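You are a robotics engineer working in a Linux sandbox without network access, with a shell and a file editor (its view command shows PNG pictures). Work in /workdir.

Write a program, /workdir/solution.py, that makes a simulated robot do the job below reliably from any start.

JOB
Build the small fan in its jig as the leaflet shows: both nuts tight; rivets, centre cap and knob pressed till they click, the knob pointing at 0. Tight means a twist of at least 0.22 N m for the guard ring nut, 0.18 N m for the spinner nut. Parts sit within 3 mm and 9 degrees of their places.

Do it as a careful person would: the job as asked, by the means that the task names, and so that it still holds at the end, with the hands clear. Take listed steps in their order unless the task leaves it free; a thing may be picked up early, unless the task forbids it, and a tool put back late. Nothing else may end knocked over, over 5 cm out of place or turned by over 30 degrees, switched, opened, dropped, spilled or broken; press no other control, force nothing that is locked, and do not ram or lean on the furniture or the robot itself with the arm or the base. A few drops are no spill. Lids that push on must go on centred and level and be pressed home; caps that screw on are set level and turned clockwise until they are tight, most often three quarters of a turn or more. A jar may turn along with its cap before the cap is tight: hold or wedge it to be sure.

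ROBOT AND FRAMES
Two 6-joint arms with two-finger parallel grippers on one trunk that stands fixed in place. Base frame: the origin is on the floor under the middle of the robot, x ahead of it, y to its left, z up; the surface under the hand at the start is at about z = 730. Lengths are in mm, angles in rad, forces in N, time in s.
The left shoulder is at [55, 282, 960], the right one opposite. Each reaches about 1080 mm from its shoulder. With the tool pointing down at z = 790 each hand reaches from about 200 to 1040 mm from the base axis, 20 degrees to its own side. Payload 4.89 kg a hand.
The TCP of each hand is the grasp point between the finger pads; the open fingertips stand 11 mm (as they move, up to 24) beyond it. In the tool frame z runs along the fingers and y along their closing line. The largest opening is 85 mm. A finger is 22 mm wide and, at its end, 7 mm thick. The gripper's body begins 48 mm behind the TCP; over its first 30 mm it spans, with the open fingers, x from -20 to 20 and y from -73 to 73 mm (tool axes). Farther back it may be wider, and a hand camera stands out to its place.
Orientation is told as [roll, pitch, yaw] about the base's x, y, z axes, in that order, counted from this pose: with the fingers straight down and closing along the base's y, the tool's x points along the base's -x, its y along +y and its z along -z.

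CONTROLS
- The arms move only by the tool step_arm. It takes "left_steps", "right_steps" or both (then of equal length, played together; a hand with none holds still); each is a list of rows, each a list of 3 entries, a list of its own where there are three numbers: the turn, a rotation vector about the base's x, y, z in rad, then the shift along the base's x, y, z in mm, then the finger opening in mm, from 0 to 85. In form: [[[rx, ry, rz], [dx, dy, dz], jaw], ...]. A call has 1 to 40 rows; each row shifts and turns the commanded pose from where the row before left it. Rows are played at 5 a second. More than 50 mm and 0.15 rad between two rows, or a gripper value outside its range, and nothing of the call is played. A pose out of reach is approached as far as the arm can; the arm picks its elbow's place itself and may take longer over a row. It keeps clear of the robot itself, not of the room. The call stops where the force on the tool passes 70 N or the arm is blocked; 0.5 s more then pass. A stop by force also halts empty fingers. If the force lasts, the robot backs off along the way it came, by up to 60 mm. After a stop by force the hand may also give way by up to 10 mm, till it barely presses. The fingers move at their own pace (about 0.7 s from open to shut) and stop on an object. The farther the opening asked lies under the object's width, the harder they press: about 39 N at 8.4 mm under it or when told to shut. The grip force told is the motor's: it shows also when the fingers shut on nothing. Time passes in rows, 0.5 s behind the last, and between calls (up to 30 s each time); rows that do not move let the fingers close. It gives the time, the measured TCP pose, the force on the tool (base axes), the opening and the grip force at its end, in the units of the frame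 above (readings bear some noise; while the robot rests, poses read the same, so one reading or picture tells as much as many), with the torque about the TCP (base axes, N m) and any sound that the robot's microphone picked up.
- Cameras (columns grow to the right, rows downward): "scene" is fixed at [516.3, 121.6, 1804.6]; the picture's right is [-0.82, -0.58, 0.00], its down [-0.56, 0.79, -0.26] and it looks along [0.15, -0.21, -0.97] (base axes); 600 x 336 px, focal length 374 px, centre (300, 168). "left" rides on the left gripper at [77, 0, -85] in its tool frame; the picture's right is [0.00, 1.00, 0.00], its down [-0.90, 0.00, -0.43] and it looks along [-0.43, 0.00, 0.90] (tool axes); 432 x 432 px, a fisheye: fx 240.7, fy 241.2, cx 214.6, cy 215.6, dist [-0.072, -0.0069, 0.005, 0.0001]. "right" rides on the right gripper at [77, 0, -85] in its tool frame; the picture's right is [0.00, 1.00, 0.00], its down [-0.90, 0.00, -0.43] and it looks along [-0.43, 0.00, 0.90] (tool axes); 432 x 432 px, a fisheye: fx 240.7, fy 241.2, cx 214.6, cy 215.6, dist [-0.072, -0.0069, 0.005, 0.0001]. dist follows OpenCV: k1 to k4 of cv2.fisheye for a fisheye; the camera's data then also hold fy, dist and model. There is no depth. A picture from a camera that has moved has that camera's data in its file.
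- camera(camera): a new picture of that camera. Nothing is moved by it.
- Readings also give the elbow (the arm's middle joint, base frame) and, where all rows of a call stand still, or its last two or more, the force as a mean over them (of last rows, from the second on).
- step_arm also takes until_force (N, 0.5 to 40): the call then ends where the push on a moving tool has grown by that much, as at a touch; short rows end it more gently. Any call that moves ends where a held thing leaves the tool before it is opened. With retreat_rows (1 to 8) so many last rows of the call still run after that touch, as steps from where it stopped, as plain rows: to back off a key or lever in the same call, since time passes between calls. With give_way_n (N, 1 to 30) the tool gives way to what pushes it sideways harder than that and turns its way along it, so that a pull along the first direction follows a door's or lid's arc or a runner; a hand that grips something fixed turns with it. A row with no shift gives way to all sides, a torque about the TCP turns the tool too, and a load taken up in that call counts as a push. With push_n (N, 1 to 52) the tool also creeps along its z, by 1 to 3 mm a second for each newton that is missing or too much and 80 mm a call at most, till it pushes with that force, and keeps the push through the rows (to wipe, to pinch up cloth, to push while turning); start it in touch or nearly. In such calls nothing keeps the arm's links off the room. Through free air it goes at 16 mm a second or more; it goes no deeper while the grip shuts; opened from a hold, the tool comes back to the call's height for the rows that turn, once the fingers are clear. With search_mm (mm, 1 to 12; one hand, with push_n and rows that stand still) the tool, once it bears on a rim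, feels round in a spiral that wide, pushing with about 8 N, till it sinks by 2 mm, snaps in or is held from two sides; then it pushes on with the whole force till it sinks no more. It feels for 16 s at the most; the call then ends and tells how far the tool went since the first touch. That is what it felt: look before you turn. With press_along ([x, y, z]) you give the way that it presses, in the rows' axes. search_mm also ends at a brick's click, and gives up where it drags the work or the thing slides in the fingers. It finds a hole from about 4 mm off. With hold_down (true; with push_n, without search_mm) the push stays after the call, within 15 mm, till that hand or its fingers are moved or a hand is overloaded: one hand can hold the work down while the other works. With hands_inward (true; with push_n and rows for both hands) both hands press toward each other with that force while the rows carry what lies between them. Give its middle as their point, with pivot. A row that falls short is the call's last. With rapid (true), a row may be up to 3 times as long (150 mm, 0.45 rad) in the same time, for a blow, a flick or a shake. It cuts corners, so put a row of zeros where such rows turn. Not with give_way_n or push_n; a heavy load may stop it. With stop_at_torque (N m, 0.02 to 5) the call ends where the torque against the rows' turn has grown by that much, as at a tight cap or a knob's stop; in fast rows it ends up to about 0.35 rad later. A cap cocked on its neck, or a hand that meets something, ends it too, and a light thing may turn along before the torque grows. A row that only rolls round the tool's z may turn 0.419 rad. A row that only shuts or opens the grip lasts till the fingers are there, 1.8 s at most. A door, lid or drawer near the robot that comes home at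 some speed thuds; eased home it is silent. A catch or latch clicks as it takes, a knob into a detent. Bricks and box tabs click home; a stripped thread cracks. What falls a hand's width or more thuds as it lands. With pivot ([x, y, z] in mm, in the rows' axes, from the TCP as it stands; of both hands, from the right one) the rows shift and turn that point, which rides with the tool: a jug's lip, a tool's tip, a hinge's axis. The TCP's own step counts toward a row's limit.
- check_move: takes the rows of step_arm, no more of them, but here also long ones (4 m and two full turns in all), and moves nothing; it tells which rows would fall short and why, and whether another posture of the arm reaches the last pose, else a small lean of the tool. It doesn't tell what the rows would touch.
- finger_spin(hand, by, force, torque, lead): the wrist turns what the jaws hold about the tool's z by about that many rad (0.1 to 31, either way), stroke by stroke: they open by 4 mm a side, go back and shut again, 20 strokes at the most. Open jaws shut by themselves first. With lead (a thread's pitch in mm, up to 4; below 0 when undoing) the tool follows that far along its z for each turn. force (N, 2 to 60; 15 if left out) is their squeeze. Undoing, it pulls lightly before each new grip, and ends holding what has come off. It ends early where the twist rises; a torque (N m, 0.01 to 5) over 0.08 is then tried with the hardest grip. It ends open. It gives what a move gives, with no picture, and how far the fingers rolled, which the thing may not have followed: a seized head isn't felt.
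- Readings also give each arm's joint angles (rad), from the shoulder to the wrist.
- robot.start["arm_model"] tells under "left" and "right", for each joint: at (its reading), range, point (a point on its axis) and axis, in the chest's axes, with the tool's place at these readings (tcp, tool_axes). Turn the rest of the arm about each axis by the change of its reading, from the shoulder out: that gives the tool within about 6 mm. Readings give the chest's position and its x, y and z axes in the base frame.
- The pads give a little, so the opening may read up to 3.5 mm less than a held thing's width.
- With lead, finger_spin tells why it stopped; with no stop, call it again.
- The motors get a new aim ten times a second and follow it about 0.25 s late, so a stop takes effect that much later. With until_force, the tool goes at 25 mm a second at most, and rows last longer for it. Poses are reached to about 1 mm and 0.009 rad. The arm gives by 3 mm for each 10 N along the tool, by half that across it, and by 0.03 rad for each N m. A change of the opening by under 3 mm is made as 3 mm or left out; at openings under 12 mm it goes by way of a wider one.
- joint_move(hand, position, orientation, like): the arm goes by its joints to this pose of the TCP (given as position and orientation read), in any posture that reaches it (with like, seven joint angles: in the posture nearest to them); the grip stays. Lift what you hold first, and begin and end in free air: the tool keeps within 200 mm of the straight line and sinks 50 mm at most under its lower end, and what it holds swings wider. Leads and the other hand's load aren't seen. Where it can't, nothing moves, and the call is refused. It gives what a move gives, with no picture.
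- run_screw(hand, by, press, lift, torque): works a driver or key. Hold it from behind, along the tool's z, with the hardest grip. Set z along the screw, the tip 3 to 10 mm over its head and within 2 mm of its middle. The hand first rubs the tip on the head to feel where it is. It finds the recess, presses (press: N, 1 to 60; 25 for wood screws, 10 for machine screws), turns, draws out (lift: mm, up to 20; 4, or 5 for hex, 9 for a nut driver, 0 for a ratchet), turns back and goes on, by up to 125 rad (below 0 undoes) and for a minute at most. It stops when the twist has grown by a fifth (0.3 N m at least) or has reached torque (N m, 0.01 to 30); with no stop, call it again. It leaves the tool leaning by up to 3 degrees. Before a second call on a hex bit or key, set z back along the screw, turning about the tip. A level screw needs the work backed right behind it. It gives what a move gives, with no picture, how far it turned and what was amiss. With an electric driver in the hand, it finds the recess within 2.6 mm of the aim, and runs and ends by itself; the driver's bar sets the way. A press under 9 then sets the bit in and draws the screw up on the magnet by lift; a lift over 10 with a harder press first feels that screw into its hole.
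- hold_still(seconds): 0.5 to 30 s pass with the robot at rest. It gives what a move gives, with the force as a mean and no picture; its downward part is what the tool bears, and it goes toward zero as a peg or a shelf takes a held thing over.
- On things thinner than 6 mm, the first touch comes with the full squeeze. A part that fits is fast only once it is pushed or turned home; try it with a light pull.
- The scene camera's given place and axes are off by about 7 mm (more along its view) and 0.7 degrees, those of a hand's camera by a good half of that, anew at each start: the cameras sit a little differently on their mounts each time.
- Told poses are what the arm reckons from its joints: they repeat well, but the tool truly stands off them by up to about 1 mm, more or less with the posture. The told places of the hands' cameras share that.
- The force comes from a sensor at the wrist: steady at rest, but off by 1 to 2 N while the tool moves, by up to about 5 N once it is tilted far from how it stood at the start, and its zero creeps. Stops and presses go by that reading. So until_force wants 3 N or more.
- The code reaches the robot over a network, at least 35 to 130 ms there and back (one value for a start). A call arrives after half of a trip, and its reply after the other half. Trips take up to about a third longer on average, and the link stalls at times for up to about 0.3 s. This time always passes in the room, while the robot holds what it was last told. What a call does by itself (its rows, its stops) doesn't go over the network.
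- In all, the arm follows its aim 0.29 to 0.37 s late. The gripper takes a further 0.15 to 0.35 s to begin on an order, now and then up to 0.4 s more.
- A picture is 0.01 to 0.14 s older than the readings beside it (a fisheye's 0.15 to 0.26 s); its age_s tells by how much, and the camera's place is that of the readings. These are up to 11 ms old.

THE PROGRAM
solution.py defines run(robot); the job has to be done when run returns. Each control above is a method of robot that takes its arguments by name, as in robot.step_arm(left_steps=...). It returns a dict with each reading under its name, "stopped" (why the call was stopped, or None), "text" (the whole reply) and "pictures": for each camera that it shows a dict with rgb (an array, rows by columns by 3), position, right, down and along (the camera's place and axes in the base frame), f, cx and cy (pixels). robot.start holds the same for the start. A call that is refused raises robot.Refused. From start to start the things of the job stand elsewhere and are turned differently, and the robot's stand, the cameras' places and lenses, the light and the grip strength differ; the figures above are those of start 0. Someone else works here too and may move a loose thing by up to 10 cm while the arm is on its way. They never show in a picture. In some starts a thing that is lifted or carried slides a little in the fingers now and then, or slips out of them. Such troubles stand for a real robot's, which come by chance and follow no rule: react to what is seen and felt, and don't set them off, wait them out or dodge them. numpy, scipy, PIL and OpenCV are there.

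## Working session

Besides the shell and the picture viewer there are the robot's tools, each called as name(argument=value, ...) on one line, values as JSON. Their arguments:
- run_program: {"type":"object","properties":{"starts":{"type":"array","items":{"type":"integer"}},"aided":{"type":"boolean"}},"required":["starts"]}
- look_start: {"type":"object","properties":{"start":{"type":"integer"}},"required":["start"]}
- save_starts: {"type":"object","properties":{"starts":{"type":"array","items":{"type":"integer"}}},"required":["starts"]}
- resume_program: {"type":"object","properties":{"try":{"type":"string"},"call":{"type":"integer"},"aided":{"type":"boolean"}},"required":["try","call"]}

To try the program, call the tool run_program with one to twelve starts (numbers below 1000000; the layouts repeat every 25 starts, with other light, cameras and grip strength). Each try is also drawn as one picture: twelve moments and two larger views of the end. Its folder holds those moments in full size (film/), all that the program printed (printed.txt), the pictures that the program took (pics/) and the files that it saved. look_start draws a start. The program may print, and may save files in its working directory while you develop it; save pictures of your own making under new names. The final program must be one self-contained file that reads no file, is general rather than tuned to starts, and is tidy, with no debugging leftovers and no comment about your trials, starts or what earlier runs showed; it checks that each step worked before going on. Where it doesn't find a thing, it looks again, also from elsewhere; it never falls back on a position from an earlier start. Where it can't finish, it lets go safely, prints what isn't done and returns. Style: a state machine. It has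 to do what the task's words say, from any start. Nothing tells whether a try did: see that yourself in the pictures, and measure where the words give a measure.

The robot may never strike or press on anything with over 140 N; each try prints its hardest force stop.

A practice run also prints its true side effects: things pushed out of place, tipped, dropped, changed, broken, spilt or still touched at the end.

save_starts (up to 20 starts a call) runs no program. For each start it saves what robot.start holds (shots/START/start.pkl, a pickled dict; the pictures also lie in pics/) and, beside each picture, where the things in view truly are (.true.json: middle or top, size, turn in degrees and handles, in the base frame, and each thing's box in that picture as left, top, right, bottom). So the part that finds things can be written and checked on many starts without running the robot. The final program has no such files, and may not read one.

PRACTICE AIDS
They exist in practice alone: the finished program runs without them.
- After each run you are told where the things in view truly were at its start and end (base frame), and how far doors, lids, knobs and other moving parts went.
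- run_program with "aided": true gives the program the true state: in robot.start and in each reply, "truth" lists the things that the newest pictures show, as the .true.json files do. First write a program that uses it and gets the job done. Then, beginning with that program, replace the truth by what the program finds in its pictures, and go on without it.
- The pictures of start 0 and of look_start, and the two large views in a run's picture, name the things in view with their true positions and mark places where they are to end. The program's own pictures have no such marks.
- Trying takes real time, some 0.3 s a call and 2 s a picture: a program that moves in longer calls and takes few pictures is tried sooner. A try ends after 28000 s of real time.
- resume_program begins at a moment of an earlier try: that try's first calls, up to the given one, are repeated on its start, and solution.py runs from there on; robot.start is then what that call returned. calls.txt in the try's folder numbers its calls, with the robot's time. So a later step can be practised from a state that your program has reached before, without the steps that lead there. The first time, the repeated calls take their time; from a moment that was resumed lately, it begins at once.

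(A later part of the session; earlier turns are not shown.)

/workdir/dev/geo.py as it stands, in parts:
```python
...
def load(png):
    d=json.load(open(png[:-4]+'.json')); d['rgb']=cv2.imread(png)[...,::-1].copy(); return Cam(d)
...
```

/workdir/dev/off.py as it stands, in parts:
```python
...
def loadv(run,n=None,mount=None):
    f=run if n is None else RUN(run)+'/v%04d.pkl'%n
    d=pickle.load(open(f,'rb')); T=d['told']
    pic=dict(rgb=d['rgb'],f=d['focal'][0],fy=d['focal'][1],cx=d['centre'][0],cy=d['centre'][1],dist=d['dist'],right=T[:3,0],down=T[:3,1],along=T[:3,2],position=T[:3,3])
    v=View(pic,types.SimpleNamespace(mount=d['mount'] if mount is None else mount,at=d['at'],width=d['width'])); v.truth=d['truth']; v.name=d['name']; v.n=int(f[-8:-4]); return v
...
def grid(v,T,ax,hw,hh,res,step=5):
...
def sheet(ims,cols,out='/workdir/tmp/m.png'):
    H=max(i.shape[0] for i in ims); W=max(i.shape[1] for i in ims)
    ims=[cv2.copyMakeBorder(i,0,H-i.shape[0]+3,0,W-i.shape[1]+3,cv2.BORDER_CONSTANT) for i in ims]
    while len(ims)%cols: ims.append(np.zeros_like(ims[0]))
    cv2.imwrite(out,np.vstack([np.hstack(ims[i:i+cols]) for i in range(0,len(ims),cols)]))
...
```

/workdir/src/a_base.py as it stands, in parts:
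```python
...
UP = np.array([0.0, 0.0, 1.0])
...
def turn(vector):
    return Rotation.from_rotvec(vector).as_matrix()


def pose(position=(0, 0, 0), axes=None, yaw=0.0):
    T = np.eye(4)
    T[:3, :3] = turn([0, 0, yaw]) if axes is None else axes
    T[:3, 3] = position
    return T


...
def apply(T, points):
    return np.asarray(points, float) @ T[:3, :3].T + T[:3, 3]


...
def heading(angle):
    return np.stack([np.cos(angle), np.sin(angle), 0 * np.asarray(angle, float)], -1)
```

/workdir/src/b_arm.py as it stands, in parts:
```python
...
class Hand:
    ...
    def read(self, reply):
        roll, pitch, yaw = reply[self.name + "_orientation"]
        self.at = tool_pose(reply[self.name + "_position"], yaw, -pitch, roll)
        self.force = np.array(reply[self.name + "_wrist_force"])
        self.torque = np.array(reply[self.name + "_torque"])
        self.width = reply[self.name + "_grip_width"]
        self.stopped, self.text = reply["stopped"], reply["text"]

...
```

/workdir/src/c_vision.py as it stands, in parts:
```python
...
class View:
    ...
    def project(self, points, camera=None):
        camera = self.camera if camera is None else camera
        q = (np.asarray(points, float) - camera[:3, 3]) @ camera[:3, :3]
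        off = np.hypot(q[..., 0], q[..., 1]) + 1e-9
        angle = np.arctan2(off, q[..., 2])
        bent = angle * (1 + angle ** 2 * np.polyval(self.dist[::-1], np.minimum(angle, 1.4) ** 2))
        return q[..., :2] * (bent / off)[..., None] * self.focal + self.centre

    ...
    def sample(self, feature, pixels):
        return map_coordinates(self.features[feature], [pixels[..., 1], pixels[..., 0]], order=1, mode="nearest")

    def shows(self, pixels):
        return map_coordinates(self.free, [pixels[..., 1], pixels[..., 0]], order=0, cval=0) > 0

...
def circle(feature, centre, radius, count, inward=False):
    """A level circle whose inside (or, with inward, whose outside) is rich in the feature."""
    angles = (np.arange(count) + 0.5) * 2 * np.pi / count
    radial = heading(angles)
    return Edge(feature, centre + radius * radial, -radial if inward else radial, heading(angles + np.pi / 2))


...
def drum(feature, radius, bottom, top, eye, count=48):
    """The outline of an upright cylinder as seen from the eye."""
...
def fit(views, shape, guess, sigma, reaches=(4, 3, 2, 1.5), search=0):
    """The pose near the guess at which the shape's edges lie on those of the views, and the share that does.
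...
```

View /workdir/tmp/m.png

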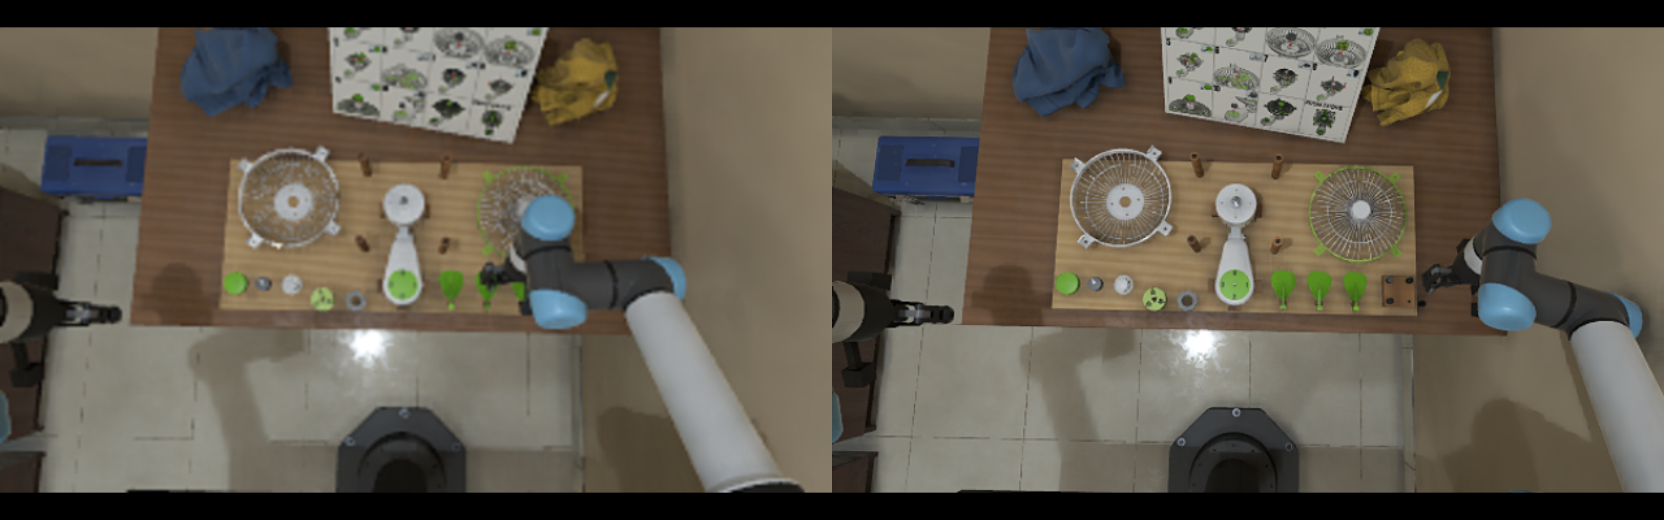

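```bash
cd /workdir && grep -H "leant" runs/*/log.txt | cut -c1-260; cat > tmp/a.py <<'E'
exec(open('dev/off.py').read())
d=pickle.load(open('shots/0/start.pkl','rb')); m=d['arm_model']['right']
print(np.array(m['point'])+d['chest position'],np.array(m['axis']),m['tcp'])
ims=[]
for r in ('018_start34','018_start48'):
    J=pickle.load(open(f'runs/{r}/jig.pkl','rb')); L=open(f'runs/{r}/log.txt').read().split('\n')
    n=[int(l.split()[1]) for l in L if l.startswith('VIEW') and 'over' in l]
    print(r,J[:3,3],n)
    ims.append(grid(loadv('runs/'+r,n[3]),J@pose([-100,-450,0]),'z',250,200,0.8,50))
sheet(ims,2)
E
python3 tmp/a.py
```

```text
runs/018_start34/log.txt:#14 t33 R  23r d[-211.4, -446.6, 120.0] j85 -> 519.9,-469.3,1059.5 o 0.005,0,0 F 0.4,0.1,-0.3 T -0.04,0.06,-0.01 w 85.2/0 the right forearm leant on something, up to 8 N
runs/018_start34/log.txt:#15 t39 L  26r d[216.4, -478.4, -80.0] j85 -> 736.6,-8.4,980.4 o 0,0,0 F -0.2,0.3,-0.3 T -0.05,-0.03,0 w 85.2/0 the right forearm leant on something, up to 11 N
runs/018_start34/log.txt:#17 t42 L  10r d[-45.0, -0.1, -60.0] j85 -> 691.1,-7.8,920.4 o 0,-0.498,-0.003 F 1.2,-0.1,-0.4 T -0.01,0.1,0.01 w 85.2/0 the right forearm leant on something, up to 9 N
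runs/018_start34/log.txt:#19 t48 L  25r d[39.9, 15.1, 20.0] j85 -> 731,6.4,940.3 o -0.003,-0.003,1.571 F -0.1,0.2,0.1 T -0.03,-0.02,0 w 85.2/0 the right forearm leant on something, up to 4 N
runs/018_start34/log.txt:#21 t53 L  23r d[20.1, -15.0, -35.0] j85 -> 751.3,-7.8,905.2 o -0.002,0.3,0 F -1.5,0,0.7 T -0.01,-0.22,0.02 w 85.2/0 the right forearm leant on something, up to 4 N
runs/018_start34/log.txt:#23 t58 L  23r d[-20.0, -15.0, 35.0] j85 -> 731.2,-23.3,940.4 o -0.003,0.002,-1.571 F -0.6,0.1,0.6 T -0.01,-0.07,0 w 85.2/0 the right forearm leant on something, up to 5 N
runs/018_start34/log.txt:#25 t65 L  23r d[-36.9, 185.8, -6.5] j85 -> 694.3,162.4,933.5 o 0.002,0.299,-0.002 F -0.8,-0.4,0.8 T 0.06,-0.14,-0.01 w 85.2/0 the right forearm leant on something, up to 5 N
runs/018_start34/log.txt:#27 t68 L  11r d[0.1, 160.0, 0.0] j85 -> 694.4,322.4,933.9 o 0.002,0.299,-0.002 F -1.2,-0.5,0.6 T 0.07,-0.17,-0.01 w 85.2/0 the right forearm leant on something, up to 6 N
runs/018_start34/log.txt:#29 t70 L  11r d[144.3, -37.4, -35.9] j85 -> 838.7,285.2,897.7 o 0.002,0.299,-0.002 F -1,-0.2,1.2 T 0.03,-0.18,0.01 w 85.2/0 the right forearm leant on something, up to 4 N
runs/018_start34/log.txt:#31 t73 L  8r d[0.0, 90.0, 0.0] j85 -> 838.6,375.2,897.5 o 0.002,0.299,-0.002 F -0.8,-0.4,0.7 T 0.07,-0.15,-0.02 w 85.2/0 the right forearm leant on something, up to 6 N
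runs/018_start34/log.txt:#33 t76 L  14r d[-213.7, -30.0, -77.4] j85 -> 624.5,345.2,820.1 o 0.002,0.299,-0.002 F -1.2,-0.1,0.9 T 0.01,-0.18,0 w 85.2/0 the right forearm leant on something, up to 6 N
runs/018_start34/log.txt:#35 t79 L  8r d[0.0, 90.0, 0.0] j85 -> 624.7,435,820.4 o 0.002,0.299,-0.002 F -1.2,-0.2,1 T 0.02,-0.21,-0.01 w 85.2/0 the right forearm leant on something, up to 6 N
runs/018_start34/log.txt:#39 t84 L  8r d[0.0, 90.0, 0.0] j85 -> 607.8,315.1,820.1 o 0.002,0.299,-0.002 F -0.8,0.1,0.2 T -0.02,-0.09,0.02 w 85.2/0 the right forearm leant on something, up to 6 N
runs/018_start34/log.txt:#41 t88 L  14r d[81.9, -225.0, 12.9] j85 -> 689.5,90.4,832.8 o 0.002,0.3,-0.002 F -0.9,-0.5,0.9 T 0.05,-0.14,-0.01 w 85.2/0 the right forearm leant on something, up to 6 N
runs/018_start34/log.txt:#43 t90 L  8r d[2.3, 90.0, -15.8] j85 -> 692.2,179.8,817.4 o 0.002,0.299,-0.002 F -1.6,-0.2,0.7 T 0.03,-0.22,0 w 85.2/0 the right forearm leant on something, up to 6 N
runs/018_start34/log.txt:#45 t92 L  8r d[-66.9, -56.0, -9.0] j85 -> 625,123.9,808.4 o 0.002,0.299,-0.002 F -0.7,-0.3,1.4 T 0.05,-0.14,0.01 w 85.2/0 the right forearm leant on something, up to 6 N
runs/018_start34/log.txt:#47 t95 L  8r d[-1.1, 90.0, 8.0] j85 -> 624.6,214.1,816.2 o 0.002,0.3,-0.002 F -1.1,-0.4,0.7 T 0.06,-0.19,-0.02 w 85.2/0 the right forearm leant on something, up to 6 N
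runs/018_start34/log.txt:#49 t98 L  14r d[130.7, -147.0, 13.8] j85 -> 754.9,67.4,830.6 o 0.002,0.299,-0.002 F -0.5,-0.1,1.1 T 0.01,-0.1,0.02 w 85.2/0 the right forearm leant on something, up to 5 N
runs/018_start34/log.txt:#51 t101 L  10r d[2.3, 90.0, -15.8] j85 -> 757.2,157.1,814.9 o 0.002,0.299,-0.002 F -1.3,0.2,0.8 T -0.03,-0.18,0.02 w 85.2/0 the right forearm leant on something, up to 9 N
runs/018_start34/log.txt:#53 t106 L  21r d[-237.4, 313.0, 245.7] j85 -> 519.7,469.9,1059.5 o 0,-0.002,-0.002 F -0.6,-0.5,-0.3 T 0.08,-0.08,0 w 85.2/0 the right forearm leant on something, up to 8 N
runs/018_start39/log.txt:#68 t131 R  9r d[-15.5, -95.3, -55.9] j85 -> 597.8,-454,815.1 o 0,0.3,0 F -0.1,0.4,0.7 T -0.04,-0.06,0.03 w 85.2/0 the right forearm leant on something, up to 18 N | stops so far: 1 | stopped in row 8 (right hand): the arm was blocked;
runs/018_start44/log.txt:#14 t35 R  23r d[-211.9, -440.5, 120.0] j85 -> 519.7,-470.5,1059.6 o 0,0,0 F 0.4,-0.2,-0.3 T 0.03,0.07,-0.01 w 85.3/0 the right forearm leant on something, up to 7 N
[[  60.  -420.   959.8]
 [  69.5 -282.3  959.8]
 [  69.5 -282.3  959.8]
 [ 101.2 -415.8 1382.8]
 [ 478.6 -441.9 1280.1]
 [ 487.4 -315.2 1280.1]
 [ 587.2 -322.1 1180.1]] [[ 0.    0.    1.  ]
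 [ 0.07  1.    0.  ]
 [ 0.    0.    0.  ]
 [ 0.07  1.    0.  ]
 [-0.07 -1.    0.  ]
 [-1.    0.07 -0.  ]
 [ 0.    0.   -1.  ]] [587.2, -322.0, 78.3]
018_start34 [817.7   -7.7  730.47] [26, 28, 55, 57]
018_start48 [ 768.04 -109.06  729.88] [26, 28, 55, 57]
```

View /workdir/tmp/m.png

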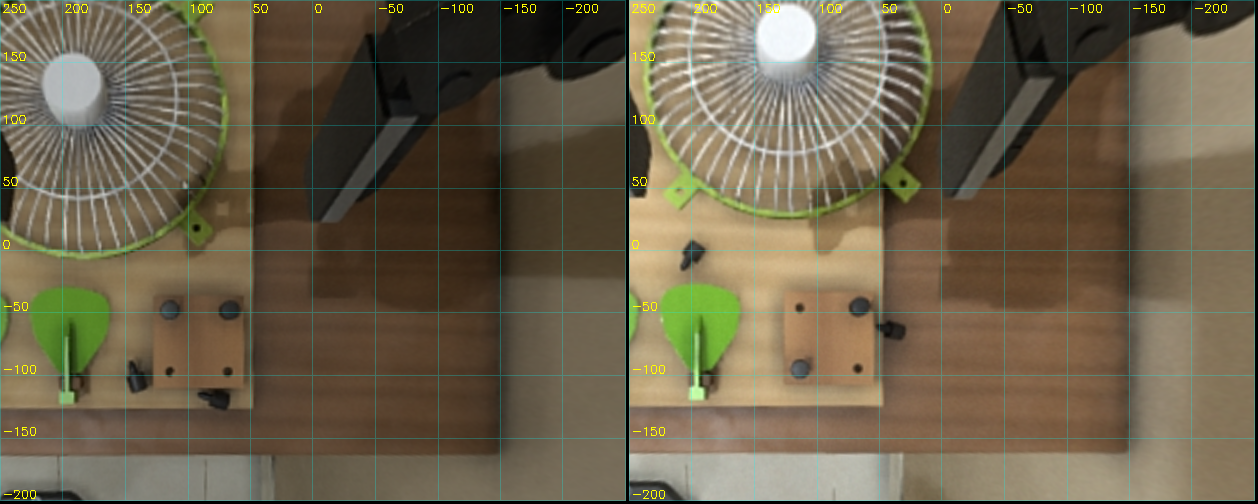

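```bash
cd /workdir && cat >> dev/off.py <<'E'
def views_of(r):
    out={}
    for l in open(f'/workdir/runs/{r}/log.txt'):
        if l.startswith('VIEW'): _,n,lab=l.strip().split(' ',2); out.setdefault(lab,[]).append(loadv('/workdir/runs/'+r,int(n)))
    return out
def jig_of(r): return pickle.load(open(f'/workdir/runs/{r}/jig.pkl','rb'))
E
cat > tmp/a.py <<'E'
exec(open('dev/off.py').read())
r='018_start48'; V=views_of(r); J=jig_of(r)
ims=[]
def at(v,shape,p,sig=[3,3,.01,1e-4,1e-4,1e-4]): return fit(v,shape,pose(p),sig,(6,4,3,2,1.5))[0][:3,3]
p=at(V['dial knob'],lambda e:drum('grey',16,0,16,e),[609,189,739]); ims.append(grid(V['dial knob'][0],pose(p+UP*16,yaw=np.radians(167+90)),'z',25,25,0.125))
p=at(V['guard ring nut'],lambda e:[circle('grey',UP*14,12.5,32,True)],[550,-21,739]); ims.append(grid(V['guard ring nut'][0],pose(p+UP*14,yaw=np.radians(-166+90)),'z',25,25,0.125))
p=at(V['spinner nut'],lambda e:drum('grey',21,0,3,e),[598,137,739]); ims.append(grid(V['spinner nut'][0],pose(p+UP*21),'z',25,25,0.125))
ims.append(grid(V['rotor blade'][1],J@pose([-173.5,-183.5,21.5]),'z',50,50,0.25,10))
ims.append(grid(V['green-rimmed grille'][1],pose([797,-434,742],yaw=np.radians(2+135))@pose([120,0,0]),'z',25,25,0.125))
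v=loadv(17,249); ims.append(grid(v,pose([719,-107,857.5],yaw=0)@pose([75,0,15]),'y',66,66,0.33,10))
sheet(ims,3)
E
python3 tmp/a.py
```

```text
(no output)
```

View /workdir/tmp/m.png

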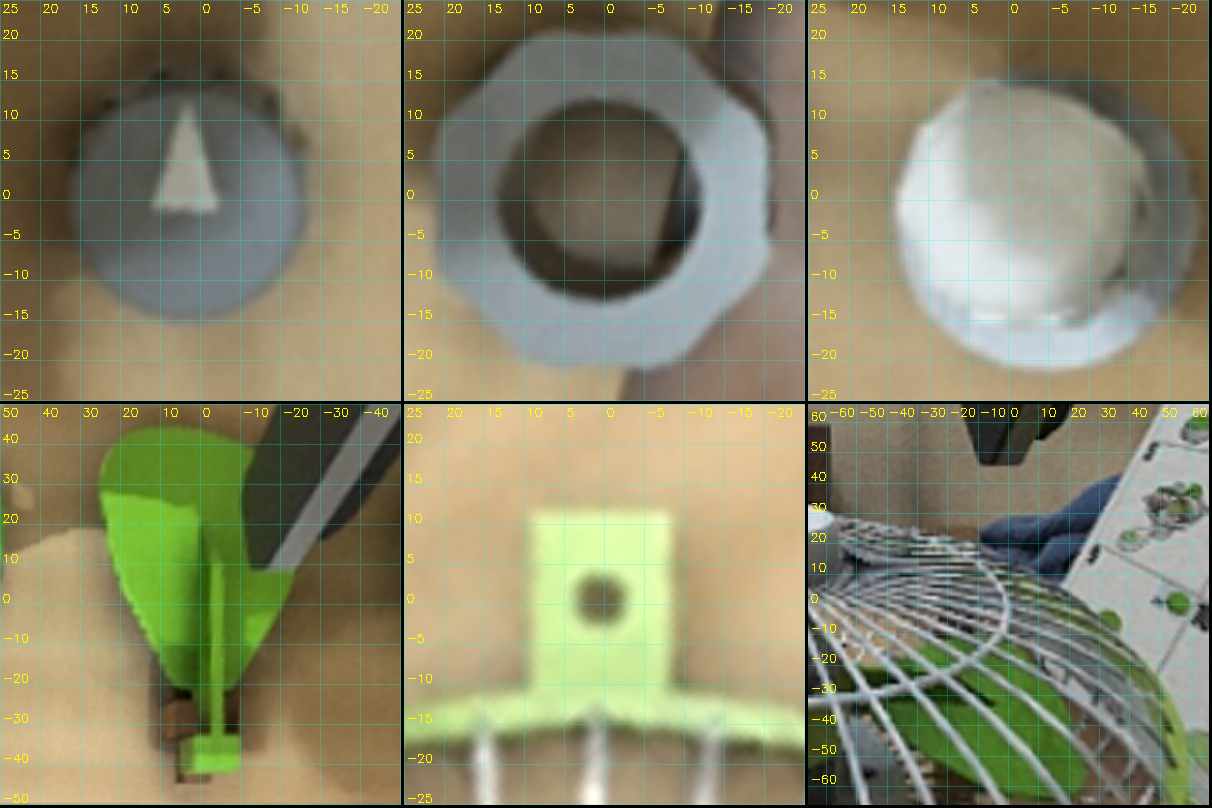

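```bash
cd /workdir && cat > tmp/a.py <<'E'
exec(open('dev/off.py').read())
r='018_start48'; V=views_of(r); J=jig_of(r)
# blade outline on its pitched plane, from two views
def radial(v,T,feat,angles,r0,r1):
    out=[]
    for a in angles:
        rs=np.arange(r0,r1,0.2); px=v.project(apply(T,rs[:,None]*heading(a))); f=v.sample(feat,px); d=f[:-6]-f[6:]; k=np.argmax(d)
        out.append(rs[k+3] if v.shows(px[k+3:k+4])[0] else np.nan)
    return np.array(out)
A=np.radians(np.arange(-140,141,20))
for pitch in (15,20,25):
  for z in (20,21.5,23):
    T=J@pose([-173.5+15,-183.5,z],turn([np.radians(pitch),0,0])); R=[radial(v,T,'green',A,12,36) for v in V['rotor blade']]
    print(pitch,z,'%.2f'%np.nanmedian(np.abs(R[0]-R[1])), np.nanmean(R,0).round(1) if pitch==20 else '')
# grille rim height and ring
G=pose([797,-434,739],yaw=np.radians(2)); vs=V['green-rimmed grille']
for h in (6,8,10,12,14):
    T,s=fit(vs,lambda e:drum('green',109.3,0,h,e,96),G,[2,2,.01,1e-4,1e-4,1e-4],(3,2,1.5)); print('rim',h,round(s,2),T[:3,3])
best=[]
for R in np.arange(70,86,1.):
    for z in np.arange(14,34,1.):
        best.append((sum(np.mean(v.sample('grey',v.project(apply(T,heading(np.arange(200)*np.pi/100)*R+UP*z)))) for v in vs),R,z))
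print(sorted(best)[-3:])
for R in (95,101,105):
  sc=[]
  for z in np.arange(4,30,1.):
    a=[v.sample('grey',v.project(apply(T,heading(np.arange(1500)*np.pi/750)*R+UP*z))) for v in vs]; sc.append(np.corrcoef(*a)[0,1])
  print(R,4+np.argmax(sc),round(max(sc),2))
E
python3 tmp/a.py
```

```text
15 20 1.20 
15 21.5 0.60 
15 23 0.60 
20 20 1.60 [29.2 28.4 28.4 30.4 34.  32.8 30.  29.4 29.4 31.6 30.8 28.8 26.  26.1 27.3]
20 21.5 1.40 [29.3 28.2 28.8 30.6 34.  32.4 29.  28.4 28.6 31.  30.6 29.2 26.8 26.1 27.4]
20 23 1.40 [29.5 28.4 29.  30.8 34.  31.6 28.3 27.3 27.7 30.2 30.6 29.4 27.  26.3 27.6]
25 20 1.60 
25 21.5 2.20 
25 23 1.40 
rim 6 0.51 [ 796.74 -435.12  739.  ]
rim 8 0.83 [ 797.08 -435.54  739.  ]
rim 10 0.76 [ 797.01 -435.34  739.  ]
rim 12 0.4 [ 797.89 -434.73  739.  ]
rim 14 0.34 [ 798.55 -434.08  739.  ]
[(np.float32(-0.2143986), np.float64(71.0), np.float64(21.0)), (np.float32(-0.21388794), np.float64(71.0), np.float64(19.0)), (np.float32(-0.20981653), np.float64(71.0), np.float64(20.0))]
95 17 0.54
101 13 0.51
105 9 0.49
```

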